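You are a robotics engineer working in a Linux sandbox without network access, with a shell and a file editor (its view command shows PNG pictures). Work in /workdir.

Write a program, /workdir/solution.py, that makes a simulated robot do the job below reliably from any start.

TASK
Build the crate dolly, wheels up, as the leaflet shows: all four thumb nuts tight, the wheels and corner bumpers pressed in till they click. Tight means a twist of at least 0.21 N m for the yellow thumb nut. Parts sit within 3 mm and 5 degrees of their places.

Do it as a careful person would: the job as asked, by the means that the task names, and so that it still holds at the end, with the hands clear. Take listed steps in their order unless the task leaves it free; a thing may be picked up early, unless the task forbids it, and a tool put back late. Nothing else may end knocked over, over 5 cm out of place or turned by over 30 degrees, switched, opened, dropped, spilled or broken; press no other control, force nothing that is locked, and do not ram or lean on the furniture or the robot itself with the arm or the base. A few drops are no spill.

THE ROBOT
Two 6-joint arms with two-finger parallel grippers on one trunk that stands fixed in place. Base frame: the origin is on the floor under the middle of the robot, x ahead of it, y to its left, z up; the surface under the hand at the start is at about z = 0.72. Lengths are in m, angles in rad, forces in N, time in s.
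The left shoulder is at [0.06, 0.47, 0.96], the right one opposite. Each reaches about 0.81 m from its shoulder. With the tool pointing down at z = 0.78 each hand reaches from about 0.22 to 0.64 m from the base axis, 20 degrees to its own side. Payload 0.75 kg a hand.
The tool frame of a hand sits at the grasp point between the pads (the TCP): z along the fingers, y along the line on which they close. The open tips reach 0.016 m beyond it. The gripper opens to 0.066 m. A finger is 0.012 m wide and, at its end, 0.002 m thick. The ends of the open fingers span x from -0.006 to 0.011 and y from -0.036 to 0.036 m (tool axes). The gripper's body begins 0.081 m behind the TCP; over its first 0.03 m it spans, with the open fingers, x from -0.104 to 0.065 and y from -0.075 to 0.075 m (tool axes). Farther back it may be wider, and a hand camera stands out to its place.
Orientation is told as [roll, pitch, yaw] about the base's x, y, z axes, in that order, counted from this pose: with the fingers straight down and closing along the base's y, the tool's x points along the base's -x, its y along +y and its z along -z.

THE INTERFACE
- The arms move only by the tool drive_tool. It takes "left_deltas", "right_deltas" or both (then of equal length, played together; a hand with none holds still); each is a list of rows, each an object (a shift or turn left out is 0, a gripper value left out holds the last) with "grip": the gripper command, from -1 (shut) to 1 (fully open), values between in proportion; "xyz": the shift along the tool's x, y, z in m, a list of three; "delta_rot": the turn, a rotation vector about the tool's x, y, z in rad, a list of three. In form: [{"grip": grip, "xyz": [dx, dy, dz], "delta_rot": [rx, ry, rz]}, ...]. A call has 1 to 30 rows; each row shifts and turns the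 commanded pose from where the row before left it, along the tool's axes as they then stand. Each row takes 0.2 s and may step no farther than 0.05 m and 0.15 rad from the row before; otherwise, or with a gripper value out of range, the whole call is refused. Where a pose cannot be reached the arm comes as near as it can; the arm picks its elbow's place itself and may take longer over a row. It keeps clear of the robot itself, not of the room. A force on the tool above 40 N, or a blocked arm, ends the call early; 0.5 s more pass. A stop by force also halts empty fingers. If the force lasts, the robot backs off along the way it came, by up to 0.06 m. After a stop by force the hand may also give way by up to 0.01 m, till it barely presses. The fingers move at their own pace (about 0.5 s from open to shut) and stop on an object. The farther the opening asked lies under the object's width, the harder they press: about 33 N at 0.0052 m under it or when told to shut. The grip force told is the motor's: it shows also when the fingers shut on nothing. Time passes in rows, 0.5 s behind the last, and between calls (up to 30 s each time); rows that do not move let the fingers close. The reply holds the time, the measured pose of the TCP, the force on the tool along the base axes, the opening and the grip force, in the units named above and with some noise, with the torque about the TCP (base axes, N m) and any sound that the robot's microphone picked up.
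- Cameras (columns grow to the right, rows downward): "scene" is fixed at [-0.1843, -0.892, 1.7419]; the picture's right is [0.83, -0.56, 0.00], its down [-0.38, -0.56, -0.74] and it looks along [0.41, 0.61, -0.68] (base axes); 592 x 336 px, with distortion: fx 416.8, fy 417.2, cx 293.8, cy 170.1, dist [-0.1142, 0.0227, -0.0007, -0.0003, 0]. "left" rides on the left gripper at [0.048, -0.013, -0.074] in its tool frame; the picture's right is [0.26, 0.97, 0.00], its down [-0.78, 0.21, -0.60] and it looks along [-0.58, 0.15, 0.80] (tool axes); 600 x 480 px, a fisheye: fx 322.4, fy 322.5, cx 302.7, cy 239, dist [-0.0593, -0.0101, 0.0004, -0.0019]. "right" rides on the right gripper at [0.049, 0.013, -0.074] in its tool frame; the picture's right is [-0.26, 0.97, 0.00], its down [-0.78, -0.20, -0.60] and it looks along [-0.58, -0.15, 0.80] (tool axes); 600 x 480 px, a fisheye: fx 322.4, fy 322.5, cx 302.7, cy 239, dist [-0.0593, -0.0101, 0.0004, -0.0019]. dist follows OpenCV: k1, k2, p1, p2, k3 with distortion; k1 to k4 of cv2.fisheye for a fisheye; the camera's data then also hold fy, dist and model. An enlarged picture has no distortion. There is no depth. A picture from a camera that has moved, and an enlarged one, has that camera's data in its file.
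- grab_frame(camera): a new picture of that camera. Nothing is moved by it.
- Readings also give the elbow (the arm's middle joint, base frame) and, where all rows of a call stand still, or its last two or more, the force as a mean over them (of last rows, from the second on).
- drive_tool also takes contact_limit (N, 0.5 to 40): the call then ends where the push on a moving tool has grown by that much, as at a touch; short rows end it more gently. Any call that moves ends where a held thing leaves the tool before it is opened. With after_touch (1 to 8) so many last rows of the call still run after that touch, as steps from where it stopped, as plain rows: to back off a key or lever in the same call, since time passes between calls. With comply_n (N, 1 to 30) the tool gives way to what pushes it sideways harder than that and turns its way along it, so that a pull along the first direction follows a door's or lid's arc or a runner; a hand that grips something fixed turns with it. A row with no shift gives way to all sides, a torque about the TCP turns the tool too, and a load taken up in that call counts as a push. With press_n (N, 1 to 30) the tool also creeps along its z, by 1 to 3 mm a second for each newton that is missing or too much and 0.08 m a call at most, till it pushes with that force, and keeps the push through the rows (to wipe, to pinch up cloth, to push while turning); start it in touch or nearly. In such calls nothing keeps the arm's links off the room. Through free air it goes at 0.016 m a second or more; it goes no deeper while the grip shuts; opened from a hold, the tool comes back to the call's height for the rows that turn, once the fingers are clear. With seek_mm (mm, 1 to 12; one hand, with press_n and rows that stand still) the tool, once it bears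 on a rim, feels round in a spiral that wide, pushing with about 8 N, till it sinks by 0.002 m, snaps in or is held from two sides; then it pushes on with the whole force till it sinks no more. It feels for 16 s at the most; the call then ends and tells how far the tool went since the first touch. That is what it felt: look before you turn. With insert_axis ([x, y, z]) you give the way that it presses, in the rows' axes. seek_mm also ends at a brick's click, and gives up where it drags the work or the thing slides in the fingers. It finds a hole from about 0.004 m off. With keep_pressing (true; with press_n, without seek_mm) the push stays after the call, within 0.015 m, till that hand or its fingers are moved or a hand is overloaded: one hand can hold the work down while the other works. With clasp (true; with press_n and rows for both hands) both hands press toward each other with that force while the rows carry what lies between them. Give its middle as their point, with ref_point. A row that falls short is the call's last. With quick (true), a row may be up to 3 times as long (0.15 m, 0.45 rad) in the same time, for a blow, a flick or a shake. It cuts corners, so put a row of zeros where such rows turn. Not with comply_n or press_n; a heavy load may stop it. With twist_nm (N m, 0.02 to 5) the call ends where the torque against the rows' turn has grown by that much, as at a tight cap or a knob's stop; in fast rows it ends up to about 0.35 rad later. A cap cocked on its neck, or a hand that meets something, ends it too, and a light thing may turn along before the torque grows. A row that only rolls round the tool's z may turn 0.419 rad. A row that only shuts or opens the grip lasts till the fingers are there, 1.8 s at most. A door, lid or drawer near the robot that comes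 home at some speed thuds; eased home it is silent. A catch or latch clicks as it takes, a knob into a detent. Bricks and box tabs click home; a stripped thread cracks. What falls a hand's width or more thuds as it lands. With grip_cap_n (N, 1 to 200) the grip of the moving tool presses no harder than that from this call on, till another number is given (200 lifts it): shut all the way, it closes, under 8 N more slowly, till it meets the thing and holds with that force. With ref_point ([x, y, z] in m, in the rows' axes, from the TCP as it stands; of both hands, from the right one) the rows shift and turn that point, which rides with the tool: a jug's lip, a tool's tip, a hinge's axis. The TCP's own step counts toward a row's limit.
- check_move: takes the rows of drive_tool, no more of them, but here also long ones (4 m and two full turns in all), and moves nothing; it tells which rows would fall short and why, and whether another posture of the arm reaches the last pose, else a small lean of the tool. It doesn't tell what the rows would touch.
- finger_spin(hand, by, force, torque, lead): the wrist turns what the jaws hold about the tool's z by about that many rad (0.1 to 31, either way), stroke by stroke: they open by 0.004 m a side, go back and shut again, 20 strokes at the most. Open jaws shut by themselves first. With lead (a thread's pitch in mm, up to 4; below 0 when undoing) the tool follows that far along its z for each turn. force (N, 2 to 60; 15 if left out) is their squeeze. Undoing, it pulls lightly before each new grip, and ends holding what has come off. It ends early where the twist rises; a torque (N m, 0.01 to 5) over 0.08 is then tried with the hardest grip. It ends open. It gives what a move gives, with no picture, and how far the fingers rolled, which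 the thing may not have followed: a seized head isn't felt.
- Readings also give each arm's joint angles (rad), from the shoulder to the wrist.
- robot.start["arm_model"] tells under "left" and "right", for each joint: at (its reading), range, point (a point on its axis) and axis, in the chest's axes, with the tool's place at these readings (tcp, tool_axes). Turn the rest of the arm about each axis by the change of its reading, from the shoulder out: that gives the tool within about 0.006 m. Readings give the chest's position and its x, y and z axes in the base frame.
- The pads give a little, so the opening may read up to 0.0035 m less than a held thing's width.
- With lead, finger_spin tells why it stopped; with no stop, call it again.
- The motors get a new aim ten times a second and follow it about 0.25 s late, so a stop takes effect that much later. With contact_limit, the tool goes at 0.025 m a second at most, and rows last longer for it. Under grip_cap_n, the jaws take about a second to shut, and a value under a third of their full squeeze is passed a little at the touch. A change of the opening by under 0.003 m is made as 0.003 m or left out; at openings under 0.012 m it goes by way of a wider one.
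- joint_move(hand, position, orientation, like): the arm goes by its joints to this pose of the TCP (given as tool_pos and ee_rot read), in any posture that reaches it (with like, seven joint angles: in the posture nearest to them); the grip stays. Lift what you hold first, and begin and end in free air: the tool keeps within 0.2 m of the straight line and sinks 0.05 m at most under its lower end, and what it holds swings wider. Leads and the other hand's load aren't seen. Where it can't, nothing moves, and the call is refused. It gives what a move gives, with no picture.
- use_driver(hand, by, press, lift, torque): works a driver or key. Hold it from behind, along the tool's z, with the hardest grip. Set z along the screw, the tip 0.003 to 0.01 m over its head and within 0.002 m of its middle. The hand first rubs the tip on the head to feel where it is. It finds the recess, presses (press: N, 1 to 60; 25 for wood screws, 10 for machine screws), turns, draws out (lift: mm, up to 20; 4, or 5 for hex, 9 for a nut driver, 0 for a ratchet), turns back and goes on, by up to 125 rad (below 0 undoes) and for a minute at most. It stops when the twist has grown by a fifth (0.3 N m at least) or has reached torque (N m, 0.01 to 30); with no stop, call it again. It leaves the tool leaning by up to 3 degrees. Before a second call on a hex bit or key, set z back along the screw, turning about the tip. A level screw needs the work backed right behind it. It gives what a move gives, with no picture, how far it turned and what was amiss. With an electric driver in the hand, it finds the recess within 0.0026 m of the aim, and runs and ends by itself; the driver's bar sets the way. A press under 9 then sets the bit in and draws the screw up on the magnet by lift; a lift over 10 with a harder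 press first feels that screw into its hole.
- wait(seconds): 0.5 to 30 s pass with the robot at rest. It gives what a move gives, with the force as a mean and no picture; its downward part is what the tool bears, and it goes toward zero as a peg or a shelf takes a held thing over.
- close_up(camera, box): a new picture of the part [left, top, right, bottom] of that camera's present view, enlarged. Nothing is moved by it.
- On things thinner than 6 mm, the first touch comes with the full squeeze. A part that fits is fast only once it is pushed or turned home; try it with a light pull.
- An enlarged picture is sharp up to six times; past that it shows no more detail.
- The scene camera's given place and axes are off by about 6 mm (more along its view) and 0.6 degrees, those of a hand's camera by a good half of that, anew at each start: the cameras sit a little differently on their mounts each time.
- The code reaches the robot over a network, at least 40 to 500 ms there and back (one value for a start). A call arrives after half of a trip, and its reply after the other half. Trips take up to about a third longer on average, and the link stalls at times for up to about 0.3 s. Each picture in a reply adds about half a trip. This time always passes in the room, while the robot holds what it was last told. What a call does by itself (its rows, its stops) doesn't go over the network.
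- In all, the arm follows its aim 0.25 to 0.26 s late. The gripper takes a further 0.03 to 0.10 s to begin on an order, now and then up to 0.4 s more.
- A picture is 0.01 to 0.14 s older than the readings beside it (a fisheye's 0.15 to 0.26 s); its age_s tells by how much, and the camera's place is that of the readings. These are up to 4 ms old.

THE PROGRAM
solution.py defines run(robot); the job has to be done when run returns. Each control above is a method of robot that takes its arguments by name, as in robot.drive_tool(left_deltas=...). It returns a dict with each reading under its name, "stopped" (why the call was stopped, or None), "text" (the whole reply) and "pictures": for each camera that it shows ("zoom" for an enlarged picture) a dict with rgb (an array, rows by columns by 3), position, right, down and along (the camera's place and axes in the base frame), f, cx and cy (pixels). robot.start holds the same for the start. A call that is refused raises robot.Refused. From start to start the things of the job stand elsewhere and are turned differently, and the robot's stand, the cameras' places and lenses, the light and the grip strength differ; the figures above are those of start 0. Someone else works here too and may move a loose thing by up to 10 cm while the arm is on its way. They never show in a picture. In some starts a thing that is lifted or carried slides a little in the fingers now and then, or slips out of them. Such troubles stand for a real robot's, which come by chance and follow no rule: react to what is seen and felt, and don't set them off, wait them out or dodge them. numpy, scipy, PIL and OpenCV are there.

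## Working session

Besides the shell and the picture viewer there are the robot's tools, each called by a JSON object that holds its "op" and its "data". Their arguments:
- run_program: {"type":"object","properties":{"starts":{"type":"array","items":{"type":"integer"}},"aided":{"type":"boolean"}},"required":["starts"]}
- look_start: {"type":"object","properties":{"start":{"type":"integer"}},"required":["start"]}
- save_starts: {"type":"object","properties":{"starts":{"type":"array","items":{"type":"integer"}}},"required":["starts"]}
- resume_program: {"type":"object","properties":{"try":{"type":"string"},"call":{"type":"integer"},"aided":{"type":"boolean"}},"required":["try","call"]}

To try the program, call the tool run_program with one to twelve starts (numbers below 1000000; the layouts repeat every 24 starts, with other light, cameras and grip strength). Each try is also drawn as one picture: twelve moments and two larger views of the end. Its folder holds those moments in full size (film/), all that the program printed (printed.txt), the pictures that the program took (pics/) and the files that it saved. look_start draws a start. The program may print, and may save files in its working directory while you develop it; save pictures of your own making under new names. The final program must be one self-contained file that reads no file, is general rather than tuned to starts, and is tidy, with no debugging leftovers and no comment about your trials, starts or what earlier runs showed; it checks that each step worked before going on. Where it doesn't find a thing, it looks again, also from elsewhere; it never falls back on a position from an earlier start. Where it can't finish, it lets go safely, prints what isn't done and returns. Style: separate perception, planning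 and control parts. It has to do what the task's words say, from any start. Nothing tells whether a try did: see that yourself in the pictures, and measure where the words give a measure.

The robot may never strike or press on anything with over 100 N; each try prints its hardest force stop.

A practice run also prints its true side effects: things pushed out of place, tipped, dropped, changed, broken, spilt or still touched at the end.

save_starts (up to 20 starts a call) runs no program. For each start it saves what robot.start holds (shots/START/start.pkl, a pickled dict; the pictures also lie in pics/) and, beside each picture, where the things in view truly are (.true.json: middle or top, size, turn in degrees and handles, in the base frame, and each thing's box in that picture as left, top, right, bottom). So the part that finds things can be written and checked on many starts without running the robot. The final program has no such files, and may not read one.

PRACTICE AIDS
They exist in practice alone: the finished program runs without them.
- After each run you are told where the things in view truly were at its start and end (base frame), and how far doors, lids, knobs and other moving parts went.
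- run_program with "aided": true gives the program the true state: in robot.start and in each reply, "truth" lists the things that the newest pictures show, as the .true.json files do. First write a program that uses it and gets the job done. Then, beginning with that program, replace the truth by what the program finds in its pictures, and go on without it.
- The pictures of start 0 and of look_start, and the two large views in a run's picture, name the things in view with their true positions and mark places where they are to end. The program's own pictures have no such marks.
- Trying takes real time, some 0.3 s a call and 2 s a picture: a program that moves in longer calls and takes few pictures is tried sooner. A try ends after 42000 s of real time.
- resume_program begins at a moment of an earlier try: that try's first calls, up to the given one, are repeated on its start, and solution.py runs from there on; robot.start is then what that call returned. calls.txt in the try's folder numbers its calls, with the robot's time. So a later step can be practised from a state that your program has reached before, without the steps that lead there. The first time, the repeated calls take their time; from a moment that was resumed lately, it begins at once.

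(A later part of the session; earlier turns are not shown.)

```bash
cd /workdir; cat src/p9_work.py
```

```text
from p6_sight import *
from p8_plan import *
from contextlib import contextmanager, suppress
# ======================================================================
# Control: the skills
# ======================================================================

class Mover:
    """Takes the hands through free air, one at a time while the other waits at its side."""

    def __init__(self, rig, world):
        self.rig, self.world = rig, world

    def parking(self, hand):
        return tool_pose(0, 0, (0.3, math.copysign(0.5, hand.chain.shoulder[1]), 0.94))

    def park(self, hand):
        if not hand.parked:
            self.go(hand, self.parking(hand))
            hand.parked = True

    def go(self, hand, goal):
        relief, hand.parked = Relief(self.world), False
        tools = route(hand, hand.tool, goal, relief)
        if not tools:
            legs = route(hand, hand.tool, self.parking(hand), relief), route(hand, self.parking(hand), goal, relief)
            if not all(legs):
                raise Trouble("there is no free way for the hand")
            tools = legs[0] + legs[1]
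        hand.trim *= 0.5
        hand.follow(tools, still=2)
        if np.linalg.norm(hand.miss(goal)[:3]) > 14 * MM:
            note("LARGE MISS", hand.miss(goal) * 1000)  #D
            hand.restart()
        note("go", hand.side, len(tools), goal[:3, 3] * 1000, "lean %.0f" % (angle_between(goal[:3, 2], -EZ) / DEG), "q", hand.q * 10, "miss", hand.miss(goal) * 1000)  #D

    def travel(self, hand, goal):
        self.park(hand.other)
        self.go(hand, goal)

    def hover(self, hand, goal):
        """Travel to a pose from which the hand is to go down."""
        goal = within_reach(hand.chain, goal)
        self.travel(hand, goal)
        hand.settle(goal, within=3.5 * MM, turn_within=0.04, tries=3)

    def rise(self, hand, height):
        hand.move(within_reach(hand.chain, shifted(hand.tool, height * EZ)), step=0.008, free=False)


class Skill:
    PEG_WIDTH, PEG_OPENING = 11.4 * MM, 30 * MM

    def __init__(self, rig, world, sight, mover):
        self.rig, self.world, self.sight, self.mover = rig, world, sight, mover

    def touched_deck(self, hard=False):
        """The deck lies loose: it may have slid a little, or rocked on the blocks."""
        self.rig.belief.loosen("deck", spreads(2, 0.4, 0.008, 0.012) if hard else spreads(0.7, 0.1, 0.002, 0.004))

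    def verify(self, hand, seat, rise):
        """The pose on the deck of the seat's part, which must show there at about this height."""
        try:
            view = self.sight.look_at_deck(hand)
            frame, support = self.sight.refit(view, seat.part, spreads(1, 2, 0.015, 0.015),
                                              self.world.deck @ shifted(seat.local, rise * EZ))
            local = inverse(self.world.deck) @ frame
            note("  verify", seat.kind, seat.name, np.array(seat.misfit(local)) * 1000)  #D
            if support < Sight.GONE or not seat.holds(local):
                raise Trouble(f"the {seat} is not on its seat")
        except Trouble:
            self.world.lose(seat.part)
            raise
        return local

    def reach_peg(self, hand, pitch):
        """Bring the open jaws round the near peg on the hand's side."""
        def goal(rise):
            return self.world.deck @ shifted(peg_hold(hand, pitch), rise * EZ)

        hand.grip(self.PEG_OPENING)
        self.mover.go(hand, within_reach(hand.chain, goal(HOVER)))
        self.sight.look_at_deck(hand)
        hand.move(goal(16 * MM), step=0.008)
        self.sight.look_at_deck(hand)
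        hand.settle(goal(14 * MM), within=1.2 * MM, tries=3)
        hand.move(goal(0), step=0.004)
        hand.settle(goal(0), within=1 * MM, tries=2)

    def holds_peg(self, hand):
        return abs(hand.width - self.PEG_WIDTH) < 3 * MM


class Carrying(Skill):
    """Picks a part up and puts it on a seat or down at a spot."""

    ENTRIES = {"brace": STUD_HEIGHT, "fork": STUD_HEIGHT - BRACE_THICKNESS, "wheel": 34 * MM, "bumper": PEG_HEIGHT,
               "nut": STUD_HEIGHT - BRACE_THICKNESS - PLATE_THICKNESS}
    TRIES = {"brace": (8, 0.7), "fork": (8, 0.6), "nut": (12, 0.4), "wheel": (4, 0.7), "bumper": (4, 0.7)}
    TAIL_HOLE = np.array([0, STUD - PIN, 0])
    FALLS = {"brace": 4.5 * MM, "bumper": 3 * MM}
    LAG = 3.5 * MM

    def run(self, step):
        self.pick(step.hand, step.part, step.grip, step.turn)
        if step.seat:
            self.insert(step.hand, step.seat)
        else:
            self.put_down(step.hand, step.spot)

    def pick(self, hand, part, grip, turn):
        def goal(rise=0.0):
            return shifted(self.world.frame(part) @ PICK_TURNS[part.kind][turn] @ grip.tool, rise * EZ)

        def find(within):
            if not self.sight.locate(self.sight.look(hand), part, within):
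                self.world.miss(part)
                raise Trouble(f"the {part.kind} is no longer there")
            if pose_costs(hand, part.kind, goal()[None], grip.fingers, relief, slack=4 * MM)[0] == np.inf:
                raise Trouble(f"the {part.kind} lies otherwise than it seemed")

        relief, skewed = Relief(self.world, [part]), turn >= len(SYMMETRIES[part.kind])
        hand.grip(grip.opening + 8 * MM * skewed)
        self.mover.hover(hand, goal(HOVER))
        find(4)
        hand.move(goal(16 * MM), step=0.01)
        find(1.5)
        hand.settle(goal(12 * MM), within=1.2 * MM, weights=(1, 1, 0.4), tries=3)
        hand.move(goal(), step=0.004)
        hand.settle(goal(), within=1 * MM, tries=2)
        note("  at grip", hand.miss(goal()) * 1000)  #D
        hand.grip(0)
        note("  gripped", hand.width * 1000, hand.squeeze)  #D
        if not -(7.5 if part.kind == "bumper" else 4) * MM < hand.width - grip.width < (6 if skewed else 1.5) * MM:
            part.score, part.tumbled = 0.8 * part.score, True
            if hand.width < 1 * MM or part.score < 0.5 * LOOKS[part.kind].shown:
                self.world.miss(part)
            self.let_go(hand, grip.opening)
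            raise Trouble(f"the fingers did not close on the {part.kind}")
        self.world.put(part, (hand.tool if skewed else goal()) @ inverse(grip.tool), hand.side)
        part.local[:3, 3] -= EY * carry(part.local, MIDDLES[part.kind] * (0, 0, 1))[1]
        hand.load, hand.held_width, part.width = part, min(hand.width, grip.width), grip.width
        self.mover.rise(hand, 30 * MM)

    def let_go(self, hand, opening):
        """Open the jaws, no further than there is room for them, and rise."""
        height = 52 * MM if hand.load and hand.load.kind == "wheel" else 35 * MM
        hand.release(opening)
        hand.load = None
        if hand.width < opening - 4 * MM:
            note("  WEDGED", hand.width * 1000)  #D
            hand.release(hand.width + 0.3 * MM)
        self.mover.rise(hand, height)

    def turned_for(self, hand, place):
        """Of the poses of the load that look the same at this seat or spot, that which suits the hand best."""
        part = hand.load
        costs = place_costs(hand, part.kind, self.world, place, Relief(self.world),
                            [Grip(inverse(part.local), part.width)], slack=4 * MM)[0]
        if costs.min() == np.inf:
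            raise Trouble(f"the {part.kind} cannot be put there as it is held")
        return place.local @ SYMMETRIES[part.kind][costs.argmin()]

    def check_hold(self, hand, goal, within):
        """Look at the load and the deck, and make sure that the load can go on as it is now held."""
        part, held = hand.load, hand.load.local
        view = self.sight.look_at_deck(hand)
        hand.check_load()
        if not self.sight.locate_load(view, within):
            raise Trouble(f"the {part.kind} does not show in the hand")
        if np.linalg.norm(twist_between(held, part.local)[3:]) > 0.15:
            note("  SWUNG", twist_between(held, part.local) * 1000)  #D
            self.mover.rise(hand, 18 * MM)
        fingers = finger_points(hand.width)
        if pose_costs(hand, part.kind, goal(0)[None], fingers, Relief(self.world), slack=5 * MM)[0] == np.inf:
            raise Trouble(f"the {part.kind} has slid too far in the hand")

    def approach(self, hand, place):
        """Bring the load over a seat or a spot; gives the tool's pose for any height over that."""
        local = self.turned_for(hand, place)

        def goal(rise):
            return self.world.carrier_frame(place.carrier) @ shifted(local, rise * EZ) @ inverse(hand.load.local)

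        self.mover.hover(hand, goal(HOVER))
        return goal

    def insert(self, hand, seat):
        """Try round the seat in a growing spiral, and against the drift that the misses show.

        A fork is aimed a little short, as a tail that catches swings up between the pads and slides outwards.
        """
        def aimed(rise):
            return shifted(goal(rise), self.world.deck[:3, :3] @ (offset - drift))

        part, self.rig.clicked = hand.load, False
        entry, rest = self.ENTRIES[seat.kind], UNFASTENED[seat.kind] * (seat.kind == "nut")
        tries, spacing = self.TRIES[seat.kind]
        drift = -0.4 * MM * seat.local[:3, 1] * (seat.kind == "fork")
        goal = self.approach(hand, seat)
        self.check_hold(hand, goal, 3)
        for attempt in range(tries):
            offset = spacing * MM * math.sqrt(attempt) * about_z(2.4 * attempt)[:, 0]
            hand.move(aimed(entry + 5 * MM), step=0.006, free=not attempt)
            self.check_hold(hand, goal, 1.5 if attempt else 0.8)
            if not self.line_up(hand, aimed, seat):
                continue
            if self.enter(hand, aimed, seat, rest):
                break
            note("  MISS", attempt, "offset", offset * 1000, "drift", drift * 1000, "landing", self.landing(part, seat) * 1000)  #D
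            drift = np.clip(drift + 0.4 * (self.landing(part, seat) - offset) * (1, 1, 0), -1.5 * MM, 1.5 * MM)
        else:
            raise Trouble(f"the {seat} does not go on")
        self.world.seat(part, seat, rest)
        seat.done |= seat.kind in PRESS_OPENINGS and self.rig.heard_click()
        self.let_go(hand, part.width + 13 * MM)
        self.touched_deck(hard=seat.kind in PRESS_OPENINGS)
        self.verify(hand, seat, rest)

    def on_deck(self, part):
        return inverse(self.world.deck) @ self.world.frame(part)

    def landing(self, part, seat):
        """On the deck: how far the hole that goes on first is from its place."""
        hole = self.TAIL_HOLE * (seat.kind == "fork")
        return carry(self.on_deck(part), hole) - carry(seat.local, hole)

    def line_up(self, hand, goal, seat):
        """Settle just over the seat; tells whether the load is near enough to go down."""
        tool = goal(self.ENTRIES[seat.kind] + 2.3 * MM)
        point = carry(hand.load.local, self.TAIL_HOLE * (seat.kind == "fork"))
        hand.settle(tool, within=0.6 * MM, turn_within=0.01, weights=(1, 1, 0.3), tries=6, point=point)
        note("  lined up", hand.miss(tool, point) * 1000)  #D
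        return np.linalg.norm(hand.miss(tool, point)[:2]) < 2 * MM

    def enter(self, hand, goal, seat, rest):
        """Go down from just over the seat; tells whether the load is at its rest, or will sink to it when let go."""
        def is_down():
            local = self.on_deck(hand.load)
            return (seat.kind in PRESS_OPENINGS and self.rig.clicked
                    or any(seat.holds(shifted(local, -fall * EZ), 1.8) for fall in (0, self.FALLS.get(seat.kind, 0))))

        height = self.ENTRIES[seat.kind]
        if seat.kind == "fork":
            if not self.hook_tail(hand, goal, seat):
                return False
            height -= 5 * MM
        self.lower(hand, goal, seat, height - 5.5 * MM, rest)
        try:
            self.check_hold(hand, goal, 1.5)
        except Trouble:
            if not is_down():
                raise
        note("  down", np.array(seat.misfit(self.on_deck(hand.load))) * 1000, hand.force)  #D
        return is_down()

    def hook_tail(self, hand, goal, seat):
        """Sway the hole in a fork's tail down over its stud; tells whether it went on."""
        frame, entry = self.world.deck @ seat.local, self.ENTRIES["fork"]
        depths = np.arange(-1, 7.1, 0.5)
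        sways = np.interp(depths, (2, 3, 4.5, 6, 7), (0, 1.3, -1.3, 1.3, 0)) * MM / (PIN - STUD)
        hand.follow([twisted(goal(entry - depth * MM), np.r_[0, 0, 0, sway * frame[:3, 2]], frame[:3, 3])
                     for depth, sway in zip(depths, sways)], free=False)
        self.touched_deck()
        self.check_hold(hand, goal, 1.6)
        landing = self.landing(hand.load, seat)
        note("  hooked", landing * 1000, np.array(seat.misfit(self.on_deck(hand.load))) * 1000, hand.force)  #D
        return landing[2] < entry - 2.2 * MM and math.hypot(*landing[:2]) < 3 * MM

    def lower(self, hand, goal, seat, first, rest):
        """Go down in stages as far as the load follows; for a wheel or a bumper that does not, feel for the way in."""
        def lag(rise):
            return self.on_deck(hand.load)[2, 3] - seat.local[2, 3] - rise

        last = rest - 3 * MM
        for rise in np.linspace(first, last, math.ceil((first - last) / (8 * MM)) + 1):
            if lag(rise) > 0:
                hand.move(goal(rise), step=0.002, free=False)
            note("  lower", rise * 1000, "lag", lag(rise) * 1000, hand.force)  #D
            if seat.kind in PRESS_OPENINGS and lag(max(rise, self.FALLS.get(seat.kind, 0))) > self.LAG:
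                hand.seek(-self.world.deck[:3, 2])
                note("  SEEK", lag(rise) * 1000, (self.on_deck(hand.load) - seat.local)[:2, 3] * 1000, hand.force)  #D
                self.touched_deck(hard=True)
                if lag(max(rise, rest)) < self.LAG:
                    dragged = self.landing(hand.load, seat) * (1, 1, 0)
                    self.rig.belief.frames["deck"] = self.world.deck @ pose(0.7 * dragged)
            if lag(max(rise, rest)) > self.LAG:
                break
        self.touched_deck()

    def put_down(self, hand, spot):
        part = hand.load
        goal = self.approach(hand, spot)
        view = self.sight.look_at_deck(hand) if spot.carrier == "deck" else self.sight.look(hand)
        hand.check_load()
        self.sight.locate_load(view, 3)
        if strain(hand.chain, goal(0), 5 * MM) == np.inf:
            raise Trouble(f"the {part.kind} has slid too far in the hand")
        hand.move(goal(10 * MM), step=0.008)
        hand.settle(goal(8 * MM), within=1.2 * MM, weights=(1, 1, 0.4), tries=3)
        hand.move(goal(-2 * MM), step=0.003, free=False)
        self.world.put(part, self.world.frame(part), spot.carrier)
        part.regrips += 1
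        self.let_go(hand, part.width + 13 * MM)
        if not self.sight.locate(self.sight.look(hand), part, 3):
            self.world.lose(part)

    def abandon(self, hand):
        """Lower the load, turned as it is, at the lowest place nearby, and let go."""
        part, relief = hand.load, Relief(self.world)
        points = hand_points(hand)
        shifts = table_grid(0.02, (-0.1, -0.1), (0.11, 0.11)).reshape(-1, 3) * (1, 1, 0)
        tools = np.array([shifted(hand.tool, shift) for shift in shifts])
        tools[:, 2, 3] -= relief.gaps(tools, points, Relief.ROOMY)
        fitting = np.isfinite(strain(hand.chain, tools, 6 * MM)) & self.world.over_mat(tools[:, :3, 3], -0.03)
        tool = tools[np.argmin(tools[:, 2, 3] + 0.1 * np.linalg.norm(shifts, axis=1) + ~fitting)]
        with suppress(Trouble):
            self.mover.travel(hand, within_reach(hand.chain, shifted(tool, 25 * MM * EZ)))
        with suppress(Trouble):
            hand.move(shifted(hand.tool, -relief.gaps(hand.tool, points, Relief.TIGHT) * EZ), step=0.005, free=False)
        self.world.lose(part)
        self.let_go(hand, part.width + 13 * MM)


class Nudging(Skill):
    """Pushes a part that cannot be gripped as it lies, with the shut fingers."""

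    def run(self, step):
        hand, part = step.hand, step.part
        try:
            hand.grip(FULL_WIDTH)
            self.mover.hover(hand, shifted(self.world.frame(part) @ step.start, HOVER * EZ))
            if self.sight.locate(self.sight.look(hand), part, 4):
                self.push(hand, self.world.frame(part) @ step.start, self.world.frame(part) @ step.end)
        finally:
            self.world.miss(part)

    def push(self, hand, start, end):
        hand.grip(0)
        hand.move(shifted(start, 15 * MM * EZ), step=0.008)
        hand.settle(shifted(start, 12 * MM * EZ), within=1.5 * MM, tries=3)
        hand.move(start, step=0.004)
        hand.move(end, step=0.003, free=False)
        self.touched_deck(hard=True)
        self.mover.rise(hand, 50 * MM)


class Screwing(Skill):
    """Runs a nut down with the wrist, stroke by stroke, till the wrist feels it grow tight."""

    PITCH, OPENING, UNSURE = 1.25 * MM, 42 * MM, 2.2 * MM
    ROLL, LONG_STEP, SHORT_STEP = 2.7, 0.3, 0.08
    SEATED = 0.2
    TIGHT = {1: 0.48, 2: 0.41, 4: 0.36, 7: 0.31}
    steadied, roll = False, 0.0

    def run(self, step):
        hand, seat = step.hand, step.seat
        hand.grip(self.OPENING)
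        self.mover.hover(hand, self.tool(hand, seat, -self.ROLL, HOVER))
        with self.steadying(hand.other, step.peg_pitch):
            self.run_home(hand, seat)

    @contextmanager
    def steadying(self, helper, pitch):
        """Meanwhile the other hand keeps the deck from turning, if it can get at a peg."""
        self.steadied = False
        if pitch is not None:
            self.reach_peg(helper, pitch)
            helper.grip(0)
            self.steadied = self.holds_peg(helper)
            note("  steadied", helper.width * 1000, helper.force)  #D
            self.touched_deck()
        try:
            yield
        finally:
            if pitch is not None:
                note("  helper", helper.width * 1000, helper.force, helper.miss(self.world.deck @ peg_hold(helper, pitch)) * 1000)  #D
                helper.release(self.PEG_OPENING)
                self.mover.rise(helper, 35 * MM)
                self.touched_deck()

    def run_home(self, hand, seat):
        self.measure(hand, seat)
        hand.move(self.tool(hand, seat, -self.ROLL, 14 * MM), step=0.01)
        height, stalls = self.measure(hand, seat), 0
        hand.settle(self.tool(hand, seat, -self.ROLL, 12 * MM), within=1.5 * MM, weights=(1, 1, 0.4), tries=3)
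        hand.move(self.tool(hand, seat, -self.ROLL), step=0.004)
        while stalls < 3 and not self.stroke(hand, seat, height):
            hand.settle(self.tool(hand, seat, self.roll), within=2.5 * MM, turn_within=0.2, tries=2)
            hand.follow(self.turning(hand, seat, self.roll, -self.ROLL), quick=True)
            before, height = height, self.measure(hand, seat)
            stalls += before - height < 0.25 * self.PITCH
        self.mover.rise(hand, 35 * MM)
        seat.leeway += 0.5 * MM
        if stalls == 3 or self.measure(hand, seat) > 1.8 * MM + seat.leeway:
            seat.part.twists = []
            raise Trouble(f"the {seat} does not run home")
        seat.done = True

    def measure(self, hand, seat):
        """How far the nut still is above its seat."""
        local = self.verify(hand, seat, seat.misfit(seat.part.local)[1])
        seat.part.local = shifted(seat.local, max(0, seat.misfit(local)[1]) * EZ)
        return seat.misfit(local)[1]

    def tool(self, hand, seat, roll, rise=0.0):
        """The tool round the nut, with the last joint at this angle."""
        frame = self.world.deck @ shifted(seat.part.local, rise * EZ)
        return frame @ spinning_pose((hand.chain.solve(frame @ spinning_pose(0))[5] - roll) / DEG)

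    def turning(self, hand, seat, start, end, sink=0.0):
        shares = np.linspace(0, 1, math.ceil(abs(end - start) / 0.4) + 1)[1:]
        return [self.tool(hand, seat, start + share * (end - start), -sink * share) for share in shares]

    def stroke(self, hand, seat, height):
        """Grip the nut and turn it, at one go as far as it is sure to run free; tells whether it is tight."""
        free = np.clip((height - self.UNSURE) / self.PITCH * 2 * math.pi - self.ROLL, -self.ROLL, self.ROLL)
        hand.settle(self.tool(hand, seat, -self.ROLL), within=0.9 * MM, turn_within=0.015, tries=3)
        hand.grip(0)
        note("  on nut", hand.width * 1000, hand.miss(self.tool(hand, seat, -self.ROLL)) * 1000)  #D
        try:
            if free > -self.ROLL:
                hand.follow(self.turning(hand, seat, -self.ROLL, free, 1 * MM), free=False, force=-2 * EZ, quick=True)
                note("  free", free, hand.miss(self.tool(hand, seat, free)) * 1000, hand.force, -hand.torque[2] * -1)  #D
            self.roll = free
            return self.tighten(hand, seat)
        finally:
            hand.release(self.OPENING)
            self.touched_deck(hard=free < self.ROLL and not self.steadied)

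    def tighten(self, hand, seat):
        """Turn on by feel till the stroke ends or the pads slip; tells whether the nut is tight.

        The hand bears down on a deck that is not held.
        """
        twists, deck, turned = seat.part.twists, self.world.deck, 0.0
        step, width = self.SHORT_STEP, hand.width
        while self.roll < self.ROLL:
            self.roll = min(self.roll + step, self.ROLL)
            weight = 4 if self.steadied else 10 + 8 * ramp(turned, 0.01, 0.05)
            hand.follow([self.tool(hand, seat, self.roll, -1 * MM)], free=False, force=-weight * EZ)
            twists.append(-hand.torque @ hand.tool[:3, 2])
            note("  turn %.2f lag %.0f twist %.2f" % (self.roll, (hand.goal - hand.q)[5] * 1000, twists[-1]), hand.force, hand.width * 1000, hand.miss(self.tool(hand, seat, self.roll))[:3] * 1000)  #D
            if twists[-1] > self.SEATED and not self.steadied:
                self.touched_deck()
                self.rig.belief.loosen_about("deck", self.world.frame(seat.part)[:3, 3], 0.3 * step)
                self.sight.look_at_deck(hand)
                turned = -twist_between(deck, self.world.deck)[5]
                note("  turned", turned * 1000)  #D
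            if self.is_tight(twists, turned):
                return True
            if hand.width < width - 1.3 * MM:
                note("  SLIPPED")  #D
                return False
            step = self.SHORT_STEP if max(twists[-2:]) > self.SEATED else self.LONG_STEP
        return False

    def is_tight(self, twists, turned):
        """By the hardest twists felt, or by the deck's going round with the nut."""
        return (any(np.greater(twists, twist).sum() >= count for count, twist in self.TIGHT.items())
                or turned > 0.06 and max(twists) > 0.39 - 0.7 * turned)


class Pressing(Skill):
    """Presses a wheel or a bumper home with the fingertips till it clicks."""

    FORCES = (10, 17, 23, 28, 32, 36)
    MOST_FORCE, MOST_PRESSES = 33, 3

    def run(self, step):
        hand, seat = step.hand, step.seat

        def goal(rise):
            return self.world.deck @ pose(seat.local[:3, 3] + rise * EZ) @ step.tool

        hand.grip(PRESS_OPENINGS[seat.kind])
        self.mover.hover(hand, goal(20 * MM))
        self.verify(hand, seat, 0.0)
        hand.settle(goal(5 * MM), within=1 * MM, weights=(1, 1, 0.4), tries=4)
        clicked_before = self.rig.heard_click()
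        hand.move(goal(0), step=0.003, free=False)
        for force in self.FORCES:
            hand.follow([goal(0)], free=False, force=-force * self.world.deck[:3, 2], point=(TIP_MIDDLE, 0, TIP))
            note("  press", force, hand.force, hand.torque, "miss", hand.miss(goal(0), (TIP_MIDDLE, 0, TIP)) * 1000, int(self.rig.clicked))  #D
            if self.rig.clicked or hand.force[2] > self.MOST_FORCE:
                break
        seat.done = self.rig.heard_click() or clicked_before
        hand.move(goal(0), step=0.01, free=False)
        self.touched_deck(hard=True)
        self.mover.rise(hand, 25 * MM)
        if not seat.done:
            seat.silent_presses += 1
            seat.done = seat.silent_presses >= self.MOST_PRESSES
            raise Trouble(f"the {seat} has not clicked")


class Shifting(Skill):
    """Moves the deck with both hands by its near pegs, with that edge raised over the blocks."""

    TILT = 0.11

    def run(self, step):
        world, hands = self.world, list(self.rig.hands.values())
        for hand in hands:
            self.mover.park(hand)
        for hand in hands:
            self.reach_peg(hand, step.pitch)
        self.rig.drive({hand: [] for hand in hands}, 0, 0)
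        note("  pegs", [hand.width * 1000 for hand in hands])  #D
        holds = {hand: inverse(world.deck) @ hand.tool for hand in hands}
        start = self.station(holds)
        try:
            if not all(map(self.holds_peg, hands)):
                raise Trouble("the fingers did not close on the pegs")
            self.lead(holds, lifted_deck(start, self.TILT), 0.004)
            self.lead(holds, lifted_deck(step.station, self.TILT), 0.006)
            self.lead(holds, lifted_deck(2 * np.array(step.station) - self.station(holds), self.TILT), 0.002)
        finally:
            self.set_down(holds)

    def station(self, holds):
        """Where the deck is on the mat, by the hands that hold it."""
        decks = [inverse(self.world.mat) @ hand.tool @ inverse(hold) for hand, hold in holds.items()]
        return np.mean(decks, axis=0)[:2, 3]

    def lead(self, holds, local, step):
        frames = line(self.world.deck, self.world.mat @ local, step, 0.012)
        self.rig.belief.frames["deck"] = frames[-1]
        self.rig.drive({hand: hand.aims([frame @ hold for frame in frames]) for hand, hold in holds.items()})
        note("  lead", self.station(holds) * 1000, [(hand.miss(frames[-1] @ hold) * 1000, hand.force) for hand, hold in holds.items()])  #D

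    def set_down(self, holds):
        station = self.station(holds)
        resting = resting_deck(station)
        self.lead(holds, twisted(resting, np.r_[0, 0, -1 * MM, 0, 0, 0]), 0.004)
        self.rig.drive({hand: [hand.relaxed()] for hand in holds}, 1, self.PEG_OPENING)
        self.rig.belief.place("deck", self.world.mat @ resting, spreads(3, 1, 0.012, 0.01))
        for hand in holds:
            self.mover.rise(hand, 50 * MM)
        for hand in holds:
            self.sight.look_at_deck(hand)
        note("  deck at", twist_between(resting, inverse(self.world.mat) @ self.world.deck) * 1000, "from", station * 1000)  #D
```

```bash
cd /workdir; cat src/p8_plan.py
```

```text
from p7_room import *
from p5_hand import *
from collections import Counter, namedtuple
# ======================================================================
# Planning: poses and ways for the hands
# ======================================================================

HOVER = 45 * MM
LONGEST = 0.597
MOST_ROLL = {"brace": 0.65, "nut": 0.4}


def strain(chain, tools, slack=0.0):
    """How awkward each pose is for the arm; endless where the arm cannot take it."""
    q, stretch = chain.solve(tools), chain.stretch(tools)
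    lean = np.arccos(np.clip(-tools[..., 2, 2], -1, 1))
    cost = ((lean / (30 * DEG)) ** 2 + 0.5 * q[..., 3] ** 2 + 1.5 * ramp(stretch, 0.575, LONGEST)
            + ramp(stretch, 0.26, 0.18) + ramp(np.abs(q[..., 5]), 2.2, 2.9)
            + ramp(q[..., 4], 0.6, 0.3) + ramp(q[..., 4], 1.9, 2.1))
    hovering = np.linalg.norm(chain.wrist(tools) + HOVER * EZ, axis=-1)
    possible = (chain.allows(q, 0.06 - 12 * slack) & (np.maximum(stretch, hovering - 3 * MM) < LONGEST + slack)
                & (np.abs(q[..., 3]) < 1.7 + 25 * slack) & (lean < 66 * DEG + 25 * slack))
    return np.where(possible, cost, np.inf)


def pose_costs(hand, kind, tools, fingers, relief, slack=0.0):
    """The cost of coming straight down to each of these poses; the slack eases the limits."""
    level = np.abs(tools[..., 2, 1]) < MOST_ROLL.get(kind, 0.25) + 20 * slack
    costs = np.where(level, strain(hand.chain, tools, slack), np.inf)
    left = np.isfinite(costs)
    gaps = relief.gaps(tools[left], BODY_POINTS[hand.side], Relief.WIDE)
    costs[left] += np.where(gaps < 9 * MM - 1.5 * slack, np.inf, 2 * ramp(gaps, 22 * MM, 9 * MM))
    left = np.isfinite(costs)
    costs[left] += relief.crowding(tools[left], fingers, 0.5 * MM - slack)
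    return costs


def grip_costs(hand, kind, frame, relief, grips=None, slack=0.0, turns=SYMMETRIES):
    """For a part at this pose: the cost of each grip (rows) in each turn about the part (columns)."""
    grips = grips or GRIPS[kind]
    tools = frame @ turns[kind] @ np.array([grip.tool for grip in grips])[:, None]
    costs = np.empty(tools.shape[:2])
    for width in {grip.width for grip in grips}:
        rows = [k for k, grip in enumerate(grips) if grip.width == width]
        costs[rows] = pose_costs(hand, kind, tools[rows], grips[rows[0]].fingers, relief, slack)
    return costs + [[grip.cost] for grip in grips]


def place_costs(hand, kind, world, place, relief, grips=None, slack=0.0):
    """The grip costs at a seat or a spot; over a corner of the deck the camera sees most from the inner side."""
    costs = grip_costs(hand, kind, world.carrier_frame(place.carrier) @ place.local, relief, grips, slack)
    if kind == "bumper" and isinstance(place, Seat):
        costs += 0.8 * (1 + SYMMETRIES[kind][:, :2, 0] @ unit(np.sign(place.local[:2, 3])))
    return costs


def within_reach(chain, tool):
    """The pose, drawn towards the shoulder if it is too far out."""
    return shifted(tool, -unit(chain.wrist(tool)) * max(0, chain.stretch(tool) - LONGEST - 3 * MM))


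def hand_points(hand):
    """In the tool's axes: points on the hand and on what it holds."""
    load = [carry(hand.load.local, PART_POINTS[hand.load.kind])] if hand.load else []
    return np.vstack([finger_points(hand.width), BODY_POINTS[hand.side], *load])


def route(hand, start, goal, relief):
    """Poses that take the hand and its load from start to goal, no higher than they must be; or None."""
    chain = hand.chain
    first, last = chain.solve(start), chain.solve(goal)
    count = math.ceil(max(np.abs(last - first).max() / 0.11, np.linalg.norm(goal[:3, 3] - start[:3, 3]) / 0.03, 1))
    shares = np.linspace(0, 1, count + 1)
    points, margin = hand_points(hand), 28 * MM if hand.load and hand.load.kind == "brace" else 14 * MM
    for bow in (0, 0.06, 0.12, -0.06):
        tools = np.array([chain.forward(first + share * (last - first)) for share in shares])
        tools[:, :3, 3] = np.linspace(start[:3, 3], goal[:3, 3], count + 1)
        tools[:, 0, 3] -= bow * np.sin(math.pi * shares)
        lacks = np.maximum(margin - relief.gaps(tools, points, Relief.WIDE), 0)
        rises = [lacks[max(0, k - 2):k + 3].max() for k in range(count + 1)]
        tools = [within_reach(chain, shifted(tool, rise * EZ)) for tool, rise in zip(tools, rises)]
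        tools = [*line(start, tools[0], 0.02)[:-1], *tools, *line(tools[-1], goal, 0.015)]
        q = chain.solve(np.array(tools))
        if max(rises) < 0.16 and chain.allows(q, -0.05).all() and np.abs(np.diff(q, axis=0)).max() < 0.5:
            return tools


def viewpoint(hand, point, distance=0.24, swing=0.0):
    """A pose from which the hand's camera has the point in plain view; or None."""
    away = point - hand.chain.shoulder
    for pitch in range(0, 41, 10):
        tool = tool_pose((0.5 * math.atan2(away[1], away[0]) + swing) / DEG, pitch)
        tool[:3, 3] = point - tool[:3, :3] @ (distance * about_y(-20 * DEG)[:, 2] + hand.mount[:3, 3])
        if hand.chain.stretch(tool) < 0.59 and hand.chain.allows(hand.chain.solve(tool), 0.1):
            return tool


# ======================================================================
# Planning: where the deck stands while the hands work on it
# ======================================================================

BLOCK_EDGE = BLOCK_X + BLOCK_HALF[0]
HOME = tuple(DECK_HOME[:2, 3])
NEAR_STATION = 12 * MM
STATIONS = [(x * MM, y * MM) for x in (40, 18, -50, -72, -94, -135) for y in range(-55, 56, 11)]


def lifted_deck(station, tilt):
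    """On the mat: the deck's pose with its near edge raised."""
    return pose((station[0] + DECK_HALF[0], station[1], 0), about_y(tilt)) @ pose((-DECK_HALF[0], 0, DECK_THICKNESS))


def resting_deck(station):
    """On the mat: the deck lies flat, or with its near part on the braces' blocks, or wholly on them."""
    if station[0] < BLOCK_EDGE:
        return pose((*station, BLOCK_HEIGHT + SLAB))
    rise = (BLOCK_HEIGHT + SLAB - DECK_THICKNESS) * (station[0] - DECK_HALF[0] < BLOCK_EDGE)
    return lifted_deck(station, rise / (station[0] + DECK_HALF[0] - BLOCK_EDGE))


def clearances(points, start, end, extent):
    """How far the deck stays from these points of the mat, at each moment of its way between two stations."""
    offsets = points[:, None, :2] - np.linspace(start, end, 12)
    return np.maximum(extent[0] - offsets, offsets - extent[1]).max(-1).min(0)


def peg_hold(hand, pitch):
    """On the deck: the tool round the near peg on its side."""
    return tool_pose(0, pitch, (-PEG_X, math.copysign(PEG_Y, hand.chain.shoulder[1]), 2 * MM))


def clear_of_trunk(hand, tool):
    x, _, z = carry(tool, BODY_POINTS[hand.side]).T
    return np.maximum(x - TRUNK_FRONT, z - TRUNK_TOP).min() > 6 * MM


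def peg_pitch(hands, decks):
    """A pitch with which these hands can hold their pegs with the deck at these poses; or None."""
    for pitch in (8, 0, -8, -15, -22):
        tools = [(hand, deck @ peg_hold(hand, pitch)) for hand in hands for deck in decks]
        if all(clear_of_trunk(hand, tool) and strain(hand.chain, tool, 2 * MM) < np.inf for hand, tool in tools):
            return pitch


def unease(hands, seat, mat, station):
    """How hard the work on a seat is with the deck at this station."""
    if seat.is_handle:
        return 0.0 if distance(station, HOME) < NEAR_STATION else np.inf
    deck = mat @ resting_deck(station)
    tools = deck @ seat.local @ PLAIN_GRIPS[seat.kind]
    cost = min(strain(hand.chain, tools).min() + 1.5 * (seat.local[1, 3] * hand.chain.shoulder[1] < 0)
               for hand in hands.values())
    if seat.kind == "nut":
        tools = deck @ seat.local @ SPINNING_POSES
        cost = 0.5 * min(cost, 1.5) + min(strain(hand.chain, tools).min() for hand in hands.values())
    overhang = BLOCK_EDGE - station[0] - seat.local[0, 3]
    if overhang > 0.055:
        return np.inf if seat.kind in ("nut", "wheel") else cost + 0.4
    return 0.7 * cost + 0.3 * (overhang > 0.01) if seat.kind == "wheel" else cost


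# ======================================================================
# Planning: the next step of the job
# ======================================================================

Carry = namedtuple("Carry", "cost hand part grip turn seat spot")
Fasten = namedtuple("Fasten", "cost hand seat tool peg_pitch")
Nudge = namedtuple("Nudge", "cost hand part start end")
Shift = namedtuple("Shift", "station pitch")
Spot = namedtuple("Spot", "carrier local plain", defaults=[False])

PRESS_OPENINGS = {"wheel": 22 * MM, "bumper": 0.0}


def spinning_pose(yaw):
    """From the nut's underside: the pads round the nut, and the middle of the wrist on its axis."""
    return tool_pose(yaw, math.asin(TIP_MIDDLE / (Chain.HAND + TIP)) / DEG, (0, 0, 5.5 * MM))


def pressing_poses(kind):
    """From the part's origin, in the deck's axes: the fingertips' lowest corners on its top."""
    top = BUMPER_HEIGHT if kind == "bumper" else math.sqrt(WHEEL_RADIUS ** 2 - (PRESS_OPENINGS[kind] / 2) ** 2)
    yaws = range(0, 360, 10) if kind == "bumper" else [base + yaw for base in (0, 180) for yaw in range(-30, 31, 10)]
    tools = [(tool_pose(yaw, pitch, (0, 0, top)), pitch) for yaw in yaws for pitch in range(-24, 49, 6)]
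    return np.array([shifted(tool, -4.9 * MM * np.sign(pitch) * tool[:3, 0]) for tool, pitch in tools])


def make_spots(kind):
    """Places where a part may be put down for a while; the plain ones lie in a grid on the mat."""
    if kind == "brace":
        return ([Spot("deck", pose(millimetres((-12, y, 4)))) for y in (-90, -65, -40, 0, 40, 65, 90)]
                + [Spot("deck", pose(millimetres((-116, 0, 0))))]
                + [Spot("mat", pose(millimetres((0, y, 0)), about_z(math.pi / 2))) for y in (-385, -245, 245, 385)])
    spots = [Spot("mat", pose((x * MM, y * MM, AXLE_REACH * (kind == "wheel")), about_z(yaw * DEG)), True)
             for x in range(-140, 141, 40) for y in range(-385, 386, 55)
             for yaw in range(0, 360, 45 if kind == "fork" else 360)]
    if kind == "wheel":
        spots += [Spot("mat", pose((*middle, WHEEL_RADIUS), about_z(math.pi / 2) @ Z_TO_X)) for middle in CHOCKS]
        return spots + [Spot("deck", pose((-14 * MM, y * MM, WHEEL_RADIUS), Z_TO_X)) for y in (-60, -20, 20, 60)]
    if kind == "fork":
        return spots + [Spot("deck", pose(millimetres((-14, y, 4)), about_z(yaw)))
                        for y in (-100, -50, 0, 50, 100) for yaw in (0, math.pi)]
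    return spots + [Spot("deck", pose(millimetres((-109, y, 0)))) for y in (-75, -25, 25, 75)]


def side_spots(kind, radius):
    """Places where a round part may stand on its rim, halfway through being turned over."""
    return [Spot("mat", pose((x * MM, y * MM, radius), about_z(yaw * DEG) @ Z_TO_X) @ pose(-MIDDLES[kind]), True)
            for x in (-110, -30, 50) for y in range(-385, 386, 55) for yaw in range(0, 360, 45)]


SPOTS = {kind: make_spots(kind) for kind in KINDS}
SIDE_SPOTS = {"nut": side_spots("nut", 14.7 * MM), "bumper": side_spots("bumper", 18 * MM)}
SPINNING_POSES = np.array([spinning_pose(yaw) for yaw in range(0, 360, 30)])
PRESSING_POSES = {kind: pressing_poses(kind) for kind in PRESS_OPENINGS}


def cheapest(steps):
    return min((step for step in steps if step and step.cost < np.inf), key=lambda step: step.cost, default=None)


class Planner:
    """Chooses each step anew from the state of the world; what has failed before costs more."""

    EXTRA_CARRY, SKEWED, EASY, HOPELESS = 3.5, 5.0, 1.8, 16.0
    MOST_REGRIPS, MOST_NUDGES = 4, 14

    def __init__(self, hands, world):
        self.hands, self.world = hands, world
        self.failures = Counter()
        self.target, self.nudges, self.impasses, self.may_improvise = None, 0, 0, False

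    @property
    def slack(self):
        return min(self.impasses, 3) * MM

    def relent(self):
        """With no step in sight: forgive what has failed, and allow grips with less room."""
        self.impasses += 1
        self.may_improvise = self.impasses > 1
        self.failures.clear()
        self.world.absent.clear()
        for part in self.world.loose():
            part.regrips = 0

    def blame(self, step):
        if isinstance(step, Carry):
            row = GRIPS[step.part.kind].index(step.grip)
            self.failures.update([(step.part, row), (step.part, row, step.turn), (step.seat, row)])
        elif isinstance(step, Fasten):
            self.failures[step.seat, step.hand] += 1
        elif isinstance(step, Shift):
            self.failures[step.station,] += 1
            self.target = None

    @property
    def station(self):
        return tuple((inverse(self.world.mat) @ self.world.deck)[:2, 3])

    def pick_costs(self, hand, part, relief):
        costs = grip_costs(hand, part.kind, self.world.frame(part), relief, slack=self.slack, turns=PICK_TURNS)
        costs[:, len(SYMMETRIES[part.kind]):] += self.SKEWED
        for key, count in self.failures.items():
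            if key[0] is part:
                costs[key[1:]] += count
        return costs

    def seat_costs(self, hand, seat, relief):
        """The cost of each grip at this seat; far seats go first, as parts on the near ones would be in the way."""
        costs = place_costs(hand, seat.kind, self.world, seat, relief, slack=self.slack).min(1)
        costs += (seat.local[0, 3] < 0) * (3 if seat.kind == "wheel" else 1)
        return costs + [self.failures[seat, row] for row in range(len(costs))]

    def carry(self, hand, part, picks, puts, seat=None, spot=None):
        picks = picks[:, :len(SYMMETRIES["brace"])] if seat and seat.kind == "brace" else picks
        totals = picks.min(1) + puts
        best = totals.argmin()
        return Carry(totals[best] + 2 * ramp(part.score, 0.7, 0.4), hand, part, GRIPS[part.kind][best],
                     picks[best].argmin(), seat, spot)

    def free_spots(self, kind, spots, relief, way):
        """Of these spots, those with room for such a part, off this way of the deck."""
        def cost(spot):
            points = carry(spot.local, PART_POINTS[kind])[:, :2]
            if spot.carrier == "deck":
                return max(0, (np.abs(points) - DECK_HALF).max()) / (30 * MM)
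            fits = (np.abs(points) < MAT_HALF - 4 * MM).all() and clearances(points, *way, extent).min() > 25 * MM
            return 1.0 * (spot.plain and kind == "wheel") if fits else np.inf

        extent, points = self.extent(), PART_POINTS[kind]
        spots = [spot for spot in spots if cost(spot) < np.inf]
        frames = np.array([self.world.carrier_frame(spot.carrier) @ spot.local for spot in spots]).reshape(-1, 4, 4)
        costs = relief.crowding(frames, points, (-3 if kind == "wheel" else -0.7) * MM) + [*map(cost, spots)]
        costs += 4 * (relief.gaps(frames, points, Relief.WIDE) < -5 * MM) * [spot.carrier == "mat" for spot in spots]
        return [(spot, frame, cost) for spot, frame, cost in zip(spots, frames, costs) if cost < np.inf]

    def put_down(self, part, relief, onward, way):
        """The best carry to a free spot, counting what comes after; or else a step that turns the part over."""
        if part.kind == "fork" and part.local[2, 2] < 0.5:
            return self.tip_over(part, relief)
        return (self.carry_to_spot(part, SPOTS[part.kind], 48 if part.kind == "fork" else 12, relief, onward, way)
                or self.carry_to_spot(part, SIDE_SPOTS.get(part.kind, ()), 64, relief, onward, way))

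    def carry_to_spot(self, part, spots, count, relief, onward, way):
        spots, steps, known = self.free_spots(part.kind, spots, relief, way), [], {}
        for hand in self.hands.values():
            picks = self.pick_costs(hand, part, relief)
            for k in self.promising(hand, spots, count) if picks.min() < np.inf else ():
                spot, frame, crowding = spots[k]
                if k not in known:
                    known[k] = {h: grip_costs(h, part.kind, frame, relief).min(1) for h in self.hands.values()}
                steps.append(self.carry(hand, part, picks, known[k][hand] + crowding + onward(known[k]), spot=spot))
        return cheapest(steps)

    def promising(self, hand, spots, count):
        """The special spots, and of the plain ones some in easy reach of this hand and some between the hands."""
        places = np.array([frame[:2, 3] for _, frame, _ in spots]).reshape(-1, 2)
        crowding = 0.1 * np.array([cost for _, _, cost in spots])
        reaches = {h: np.linalg.norm(places - h.chain.shoulder[:2], axis=1) for h in self.hands.values()}
        return {*(k for k, (spot, _, _) in enumerate(spots) if not spot.plain),
                *np.argsort(np.abs(reaches[hand] - 0.42) + crowding)[:count],
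                *np.argsort(np.max(list(reaches.values()), axis=0) + crowding)[:count // 2]}

    def nudge(self, part, relief, pushes):
        """The best of these pushes with the shut fingers, each given by its cost, its point and its way."""
        steps, crowded = [], Relief(self.world)
        for cost, point, way in pushes if self.nudges < self.MOST_NUDGES else ():
            tips = point + np.outer((-9 * MM, 22 * MM), unit(way * (1, 1, 0)))
            tools = np.array([[tool_pose(yaw, pitch, end) for end in tips]
                              for yaw in range(0, 360, 20) for pitch in range(0, 41, 10)])
            for hand in self.hands.values():
                costs = pose_costs(hand, part.kind, tools, finger_points(0), relief).sum(1)
                costs += 5 * (crowded.gaps(tools[:, 0], finger_points(0), Relief.TIGHT) < 0)
                start, end = inverse(self.world.frame(part)) @ tools[costs.argmin()]
                steps.append(Nudge(2 * self.EXTRA_CARRY + cost + costs.min(), hand, part, start, end))
        return cheapest(steps)

    def tip_over(self, fork, relief):
        """A push that tips a fork over which lies on its side or on its cheeks."""
        frame = self.world.frame(fork)
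        if abs(frame[2, 0]) > 0.7:
            pushes = [((math.copysign(9.3, frame[2, 0]), -32, 3), -frame[:3, 2])]
        else:
            pushes = [((16.3 * side, -10, 7), -side * frame[:3, 0]) for side in (1, -1)]
        return self.nudge(fork, relief, [(0, carry(frame, millimetres(point)), way) for point, way in pushes])

    def shove(self, part):
        """A push on the top of a part that takes it towards more room on the mat."""
        relief, points = Relief(self.world, [part]), carry(self.world.frame(part), PART_POINTS[part.kind])
        level = points[:, 2].max() - min(0.45 * np.ptp(points[:, 2]), 14 * MM)
        top, pushes = points[points[:, 2] > level], []
        middle = np.r_[top[:, :2].mean(0), level]
        for way in circle(1, 0, 12):
            moved = points + 22 * MM * way
            cost = -relief.gaps(np.eye(4), moved, Relief.ROOMY) / (3 * MM) + 5 * (1 - self.world.over_mat(moved).mean())
            pushes.append((cost, middle + ((top - middle) @ way).min() * way, way))
        return self.nudge(part, relief, pushes)

    def spot_for_load(self, hand):
        """The nearest spot at which the hand can put down what it holds, as it holds it; or None."""
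        relief, part = Relief(self.world), hand.load
        grips = [Grip(inverse(part.local), hand.width)]
        for spots in (SPOTS[part.kind], SIDE_SPOTS.get(part.kind, ())):
            step = cheapest(Carry(grip_costs(hand, part.kind, frame, relief, grips).min() + crowding
                                  + 5 * distance(frame[:3, 3], hand.tool[:3, 3]), hand, part, grips[0], 0, None, spot)
                            for spot, frame, crowding in self.free_spots(part.kind, spots, relief, (self.station,) * 2))
            if step:
                return step

    def put_away(self, part, way):
        def onward(costs):
            return 0.5 * min(cost.min() for cost in costs.values()) if part.kind != "brace" else 0

        return self.put_down(part, Relief(self.world, [part]), onward, way)

    def robbery(self, part, seat):
        """The cost of taking a part across the deck from a side that needs it."""
        side = np.sign(part.local[1, 3])
        needed = sum(other.kind == part.kind and not other.part and other.local[1, 3] * side > 0
                     for other in self.world.seats)
        spare = sum(other.local[1, 3] * side > 0 for other in self.world.loose(part.kind)) - needed
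        return 1.5 * self.EXTRA_CARRY * (part.carrier == "mat" and seat.local[1, 3] * side < 0 and spare < 1)

    def bring(self, parts, seats):
        """The best carry of one of these parts towards one of these seats: straight there, or by way of a new grip."""
        options = []
        for part in parts:
            relief = Relief(self.world, [part])
            puts = {hand: {seat: self.seat_costs(hand, seat, relief) for seat in seats} for hand in self.hands.values()}
            steps = []
            for hand in self.hands.values():
                picks = self.pick_costs(hand, part, relief)
                steps += [self.carry(hand, part, picks, costs + self.robbery(part, seat), seat)
                          for seat, costs in puts[hand].items()]
            onward = {hand: np.min([costs + self.robbery(part, seat) for seat, costs in puts[hand].items()], axis=0)
                      for hand in puts}
            options.append((part, relief, onward, cheapest(steps)))
        direct = cheapest(option[3] for option in options)
        if direct and direct.cost < 2 * self.EXTRA_CARRY:
            return direct
        return cheapest([direct] + [self.put_down(
            part, relief, lambda costs: self.EXTRA_CARRY + min((costs[h] + puts[h]).min() for h in puts),
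            (self.station,) * 2) for part, relief, puts, _ in options if part.regrips < self.MOST_REGRIPS])

    def spin(self, hand, seat):
        """Turning a nut, best with the other hand on a peg that is far enough from it."""
        costs = strain(hand.chain, self.world.deck @ seat.local @ SPINNING_POSES)
        apart = seat.local[1, 3] * hand.chain.shoulder[1] > 0
        pitch = peg_pitch([hand.other], [self.world.deck]) if apart and self.failures[seat, hand] < 2 else None
        return Fasten(costs.min() + (pitch is None) + self.failures[seat, hand], hand, seat, None, pitch)

    def press(self, hand, seat):
        """Pressing a part home, best so that the push does not load the weak joint of the forearm."""
        poses, fingers = PRESSING_POSES[seat.kind], finger_points(PRESS_OPENINGS[seat.kind])
        tools = self.world.deck @ pose(seat.local[:3, 3]) @ poses
        costs = pose_costs(hand, seat.kind, tools, fingers, Relief(self.world, [seat.part]))
        for k in np.flatnonzero(np.isfinite(costs)):
            costs[k] += (hand.chain.jacobian(hand.chain.solve(tools[k]))[2, 3] / 0.015) ** 2
        return Fasten(costs.min() + self.failures[seat, hand], hand, seat, poses[costs.argmin()], None)

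    def fasten(self, seat):
        return cheapest((self.spin if seat.kind == "nut" else self.press)(hand, seat) for hand in self.hands.values())

    def blocks(self, part, seat):
        """Whether a loose part lies on a seat or close to it."""
        points = carry(self.world.deck @ seat.local, PART_POINTS[seat.kind])
        return part.carrier == "deck" and self.world.body(part).distance(points).min() < 4 * MM

    def work(self, seats):
        """The best step on these seats with the deck where it is; what lies in their way goes first."""
        empty = [seat for seat in seats if not seat.part]
        for part in self.world.loose():
            if any(self.blocks(part, seat) for seat in seats) and part.regrips < self.MOST_REGRIPS:
                step = empty and part.kind == empty[0].kind and self.bring([part], empty)
                step = step or self.put_away(part, (self.station,) * 2)
                if step and step.cost < self.HOPELESS:
                    return step
        step = cheapest(self.fasten(seat) for seat in seats if seat.part)
        return step or (self.bring(self.world.loose(empty[0].kind), empty) if empty else None)

    def extent(self):
        """The corners of the deck with the loose parts that ride on it."""
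        points = np.vstack([-DECK_HALF, DECK_HALF, *(carry(part.local, PART_POINTS[part.kind])[:, :2]
                                                     for part in self.world.loose() if part.carrier == "deck")])
        return points.min(0), points.max(0)

    def in_the_way(self, station):
        """The parts on the mat that the deck would come too close to, and those that it would take out of reach."""
        def hinders(part):
            if part.carrier == "deck":
                return self.reaches(part, self.station) and not self.reaches(part, station)
            gaps = clearances(carry(part.local, PART_POINTS[part.kind]), self.station, station, extent)
            return gaps.min() < min(14 * MM, gaps[0] - 1 * MM)

        extent = self.extent()
        return [part for part in self.world.loose() if hinders(part)]

    def shifting_pitch(self, station):
        return peg_pitch(self.hands.values(), (self.world.deck, self.world.mat @ resting_deck(station)))

    def worth(self, station, stages):
        """How much of the job can be done in its order at this station, less what it takes to get there."""
        worth = -2.0 * len(self.in_the_way(station)) - 6 * np.abs(np.subtract(station, HOME)).sum()
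        for seats in stages:
            costs = np.array([unease(self.hands, seat, self.world.mat, station) for seat in seats])
            worth += np.maximum(3 - costs, 0).sum()
            if costs.max() > self.EASY:
                break
        return worth

    def shift(self, station, parts):
        """The next step that takes the deck to this station, with these parts in its way."""
        self.target = station
        if not parts:
            return Shift(station, self.shifting_pitch(station))
        if all(part.regrips < self.MOST_REGRIPS for part in parts):
            return cheapest(self.put_away(part, (self.station, station)) for part in parts)

    def reaches(self, part, station):
        """Whether a hand can get at a part that rides on the deck, with the deck at this station."""
        frame = self.world.mat @ resting_deck(station) @ part.local
        tools = frame @ SYMMETRIES[part.kind][:, None] @ np.array([grip.tool for grip in GRIPS[part.kind]])
        return any(np.isfinite(strain(hand.chain, tools)[np.abs(tools[..., 2, 1]) < 0.25]).any()
                   for hand in self.hands.values())

    def can_shift(self, station):
        return distance(station, self.station) > NEAR_STATION and self.shifting_pitch(station) is not None

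    def move_deck(self, stages, helps):
        """The next step that takes the deck to the best of the stations that help; or None."""
        stations = [station for station in STATIONS
                    if self.failures[station,] < 2 and helps(station) and self.can_shift(station)]
        stuck = {part for part in self.world.loose() if part.regrips >= self.MOST_REGRIPS}
        for station in sorted(stations, key=lambda station: -self.worth(station, stages)):
            parts = self.in_the_way(station)
            step = stuck.isdisjoint(parts) and self.shift(station, parts)
            if step:
                return step
            stuck.update(parts if stuck.isdisjoint(parts) else ())
        self.target = None

    def is_stuck(self, part):
        relief = Relief(self.world, [part])
        return all(self.pick_costs(hand, part, relief).min() == np.inf for hand in self.hands.values())

    def make_room(self, part):
        """A step that takes a close neighbour away from this part; or None."""
        points = carry(self.world.frame(part), PART_POINTS[part.kind])
        return cheapest(self.put_away(other, (self.station,) * 2) for other in self.world.loose()
                        if other is not part and self.world.body(other).distance(points).min() < 25 * MM)

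    def improvise(self, stages):
        """Once for each impasse, and each time in another way: change something, so that a step may open up."""
        def serves(station):
            return any(unease(self.hands, seat, self.world.mat, station) < self.EASY for seat in stages[0])

        if not self.may_improvise:
            return None
        self.may_improvise = False
        needed, stuck = self.world.loose(stages[0][0].kind), list(filter(self.is_stuck, self.world.loose()))
        parts = [part for part in needed if part in stuck] or stuck or needed
        remedies = [lambda: cheapest(map(self.make_room, parts)), lambda: cheapest(map(self.shove, parts)),
                    lambda: self.move_deck(stages, serves)]
        return next(filter(None, (remedies[(self.impasses + 1 + k) % 3]() for k in range(3))), None)

    def next_step(self, stages):
        """The next step towards the open seats, given stage by stage; or None if there is none."""
        def eases_work(station):
            return any(unease(self.hands, seat, self.world.mat, station) < min(self.EASY - 0.2, cost - 0.4)
                       for seat, cost in costs.items())

        def fetches_part(station):
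            return any(self.reaches(part, station) and not self.reaches(part, self.station)
                       for part in self.world.loose(stages[0][0].kind) if part.carrier == "deck")

        step = self.target and self.can_shift(self.target) and self.shift(self.target, self.in_the_way(self.target))
        if step:
            return step
        self.target = None
        costs = {seat: unease(self.hands, seat, self.world.mat, self.station) for seat in stages[0]}
        return (self.work([seat for seat in stages[0] if costs[seat] < self.EASY])
                or self.move_deck(stages, eases_work)
                or self.work([seat for seat in stages[0] if costs[seat] < np.inf])
                or self.move_deck(stages, fetches_part)
                or self.improvise(stages))
```

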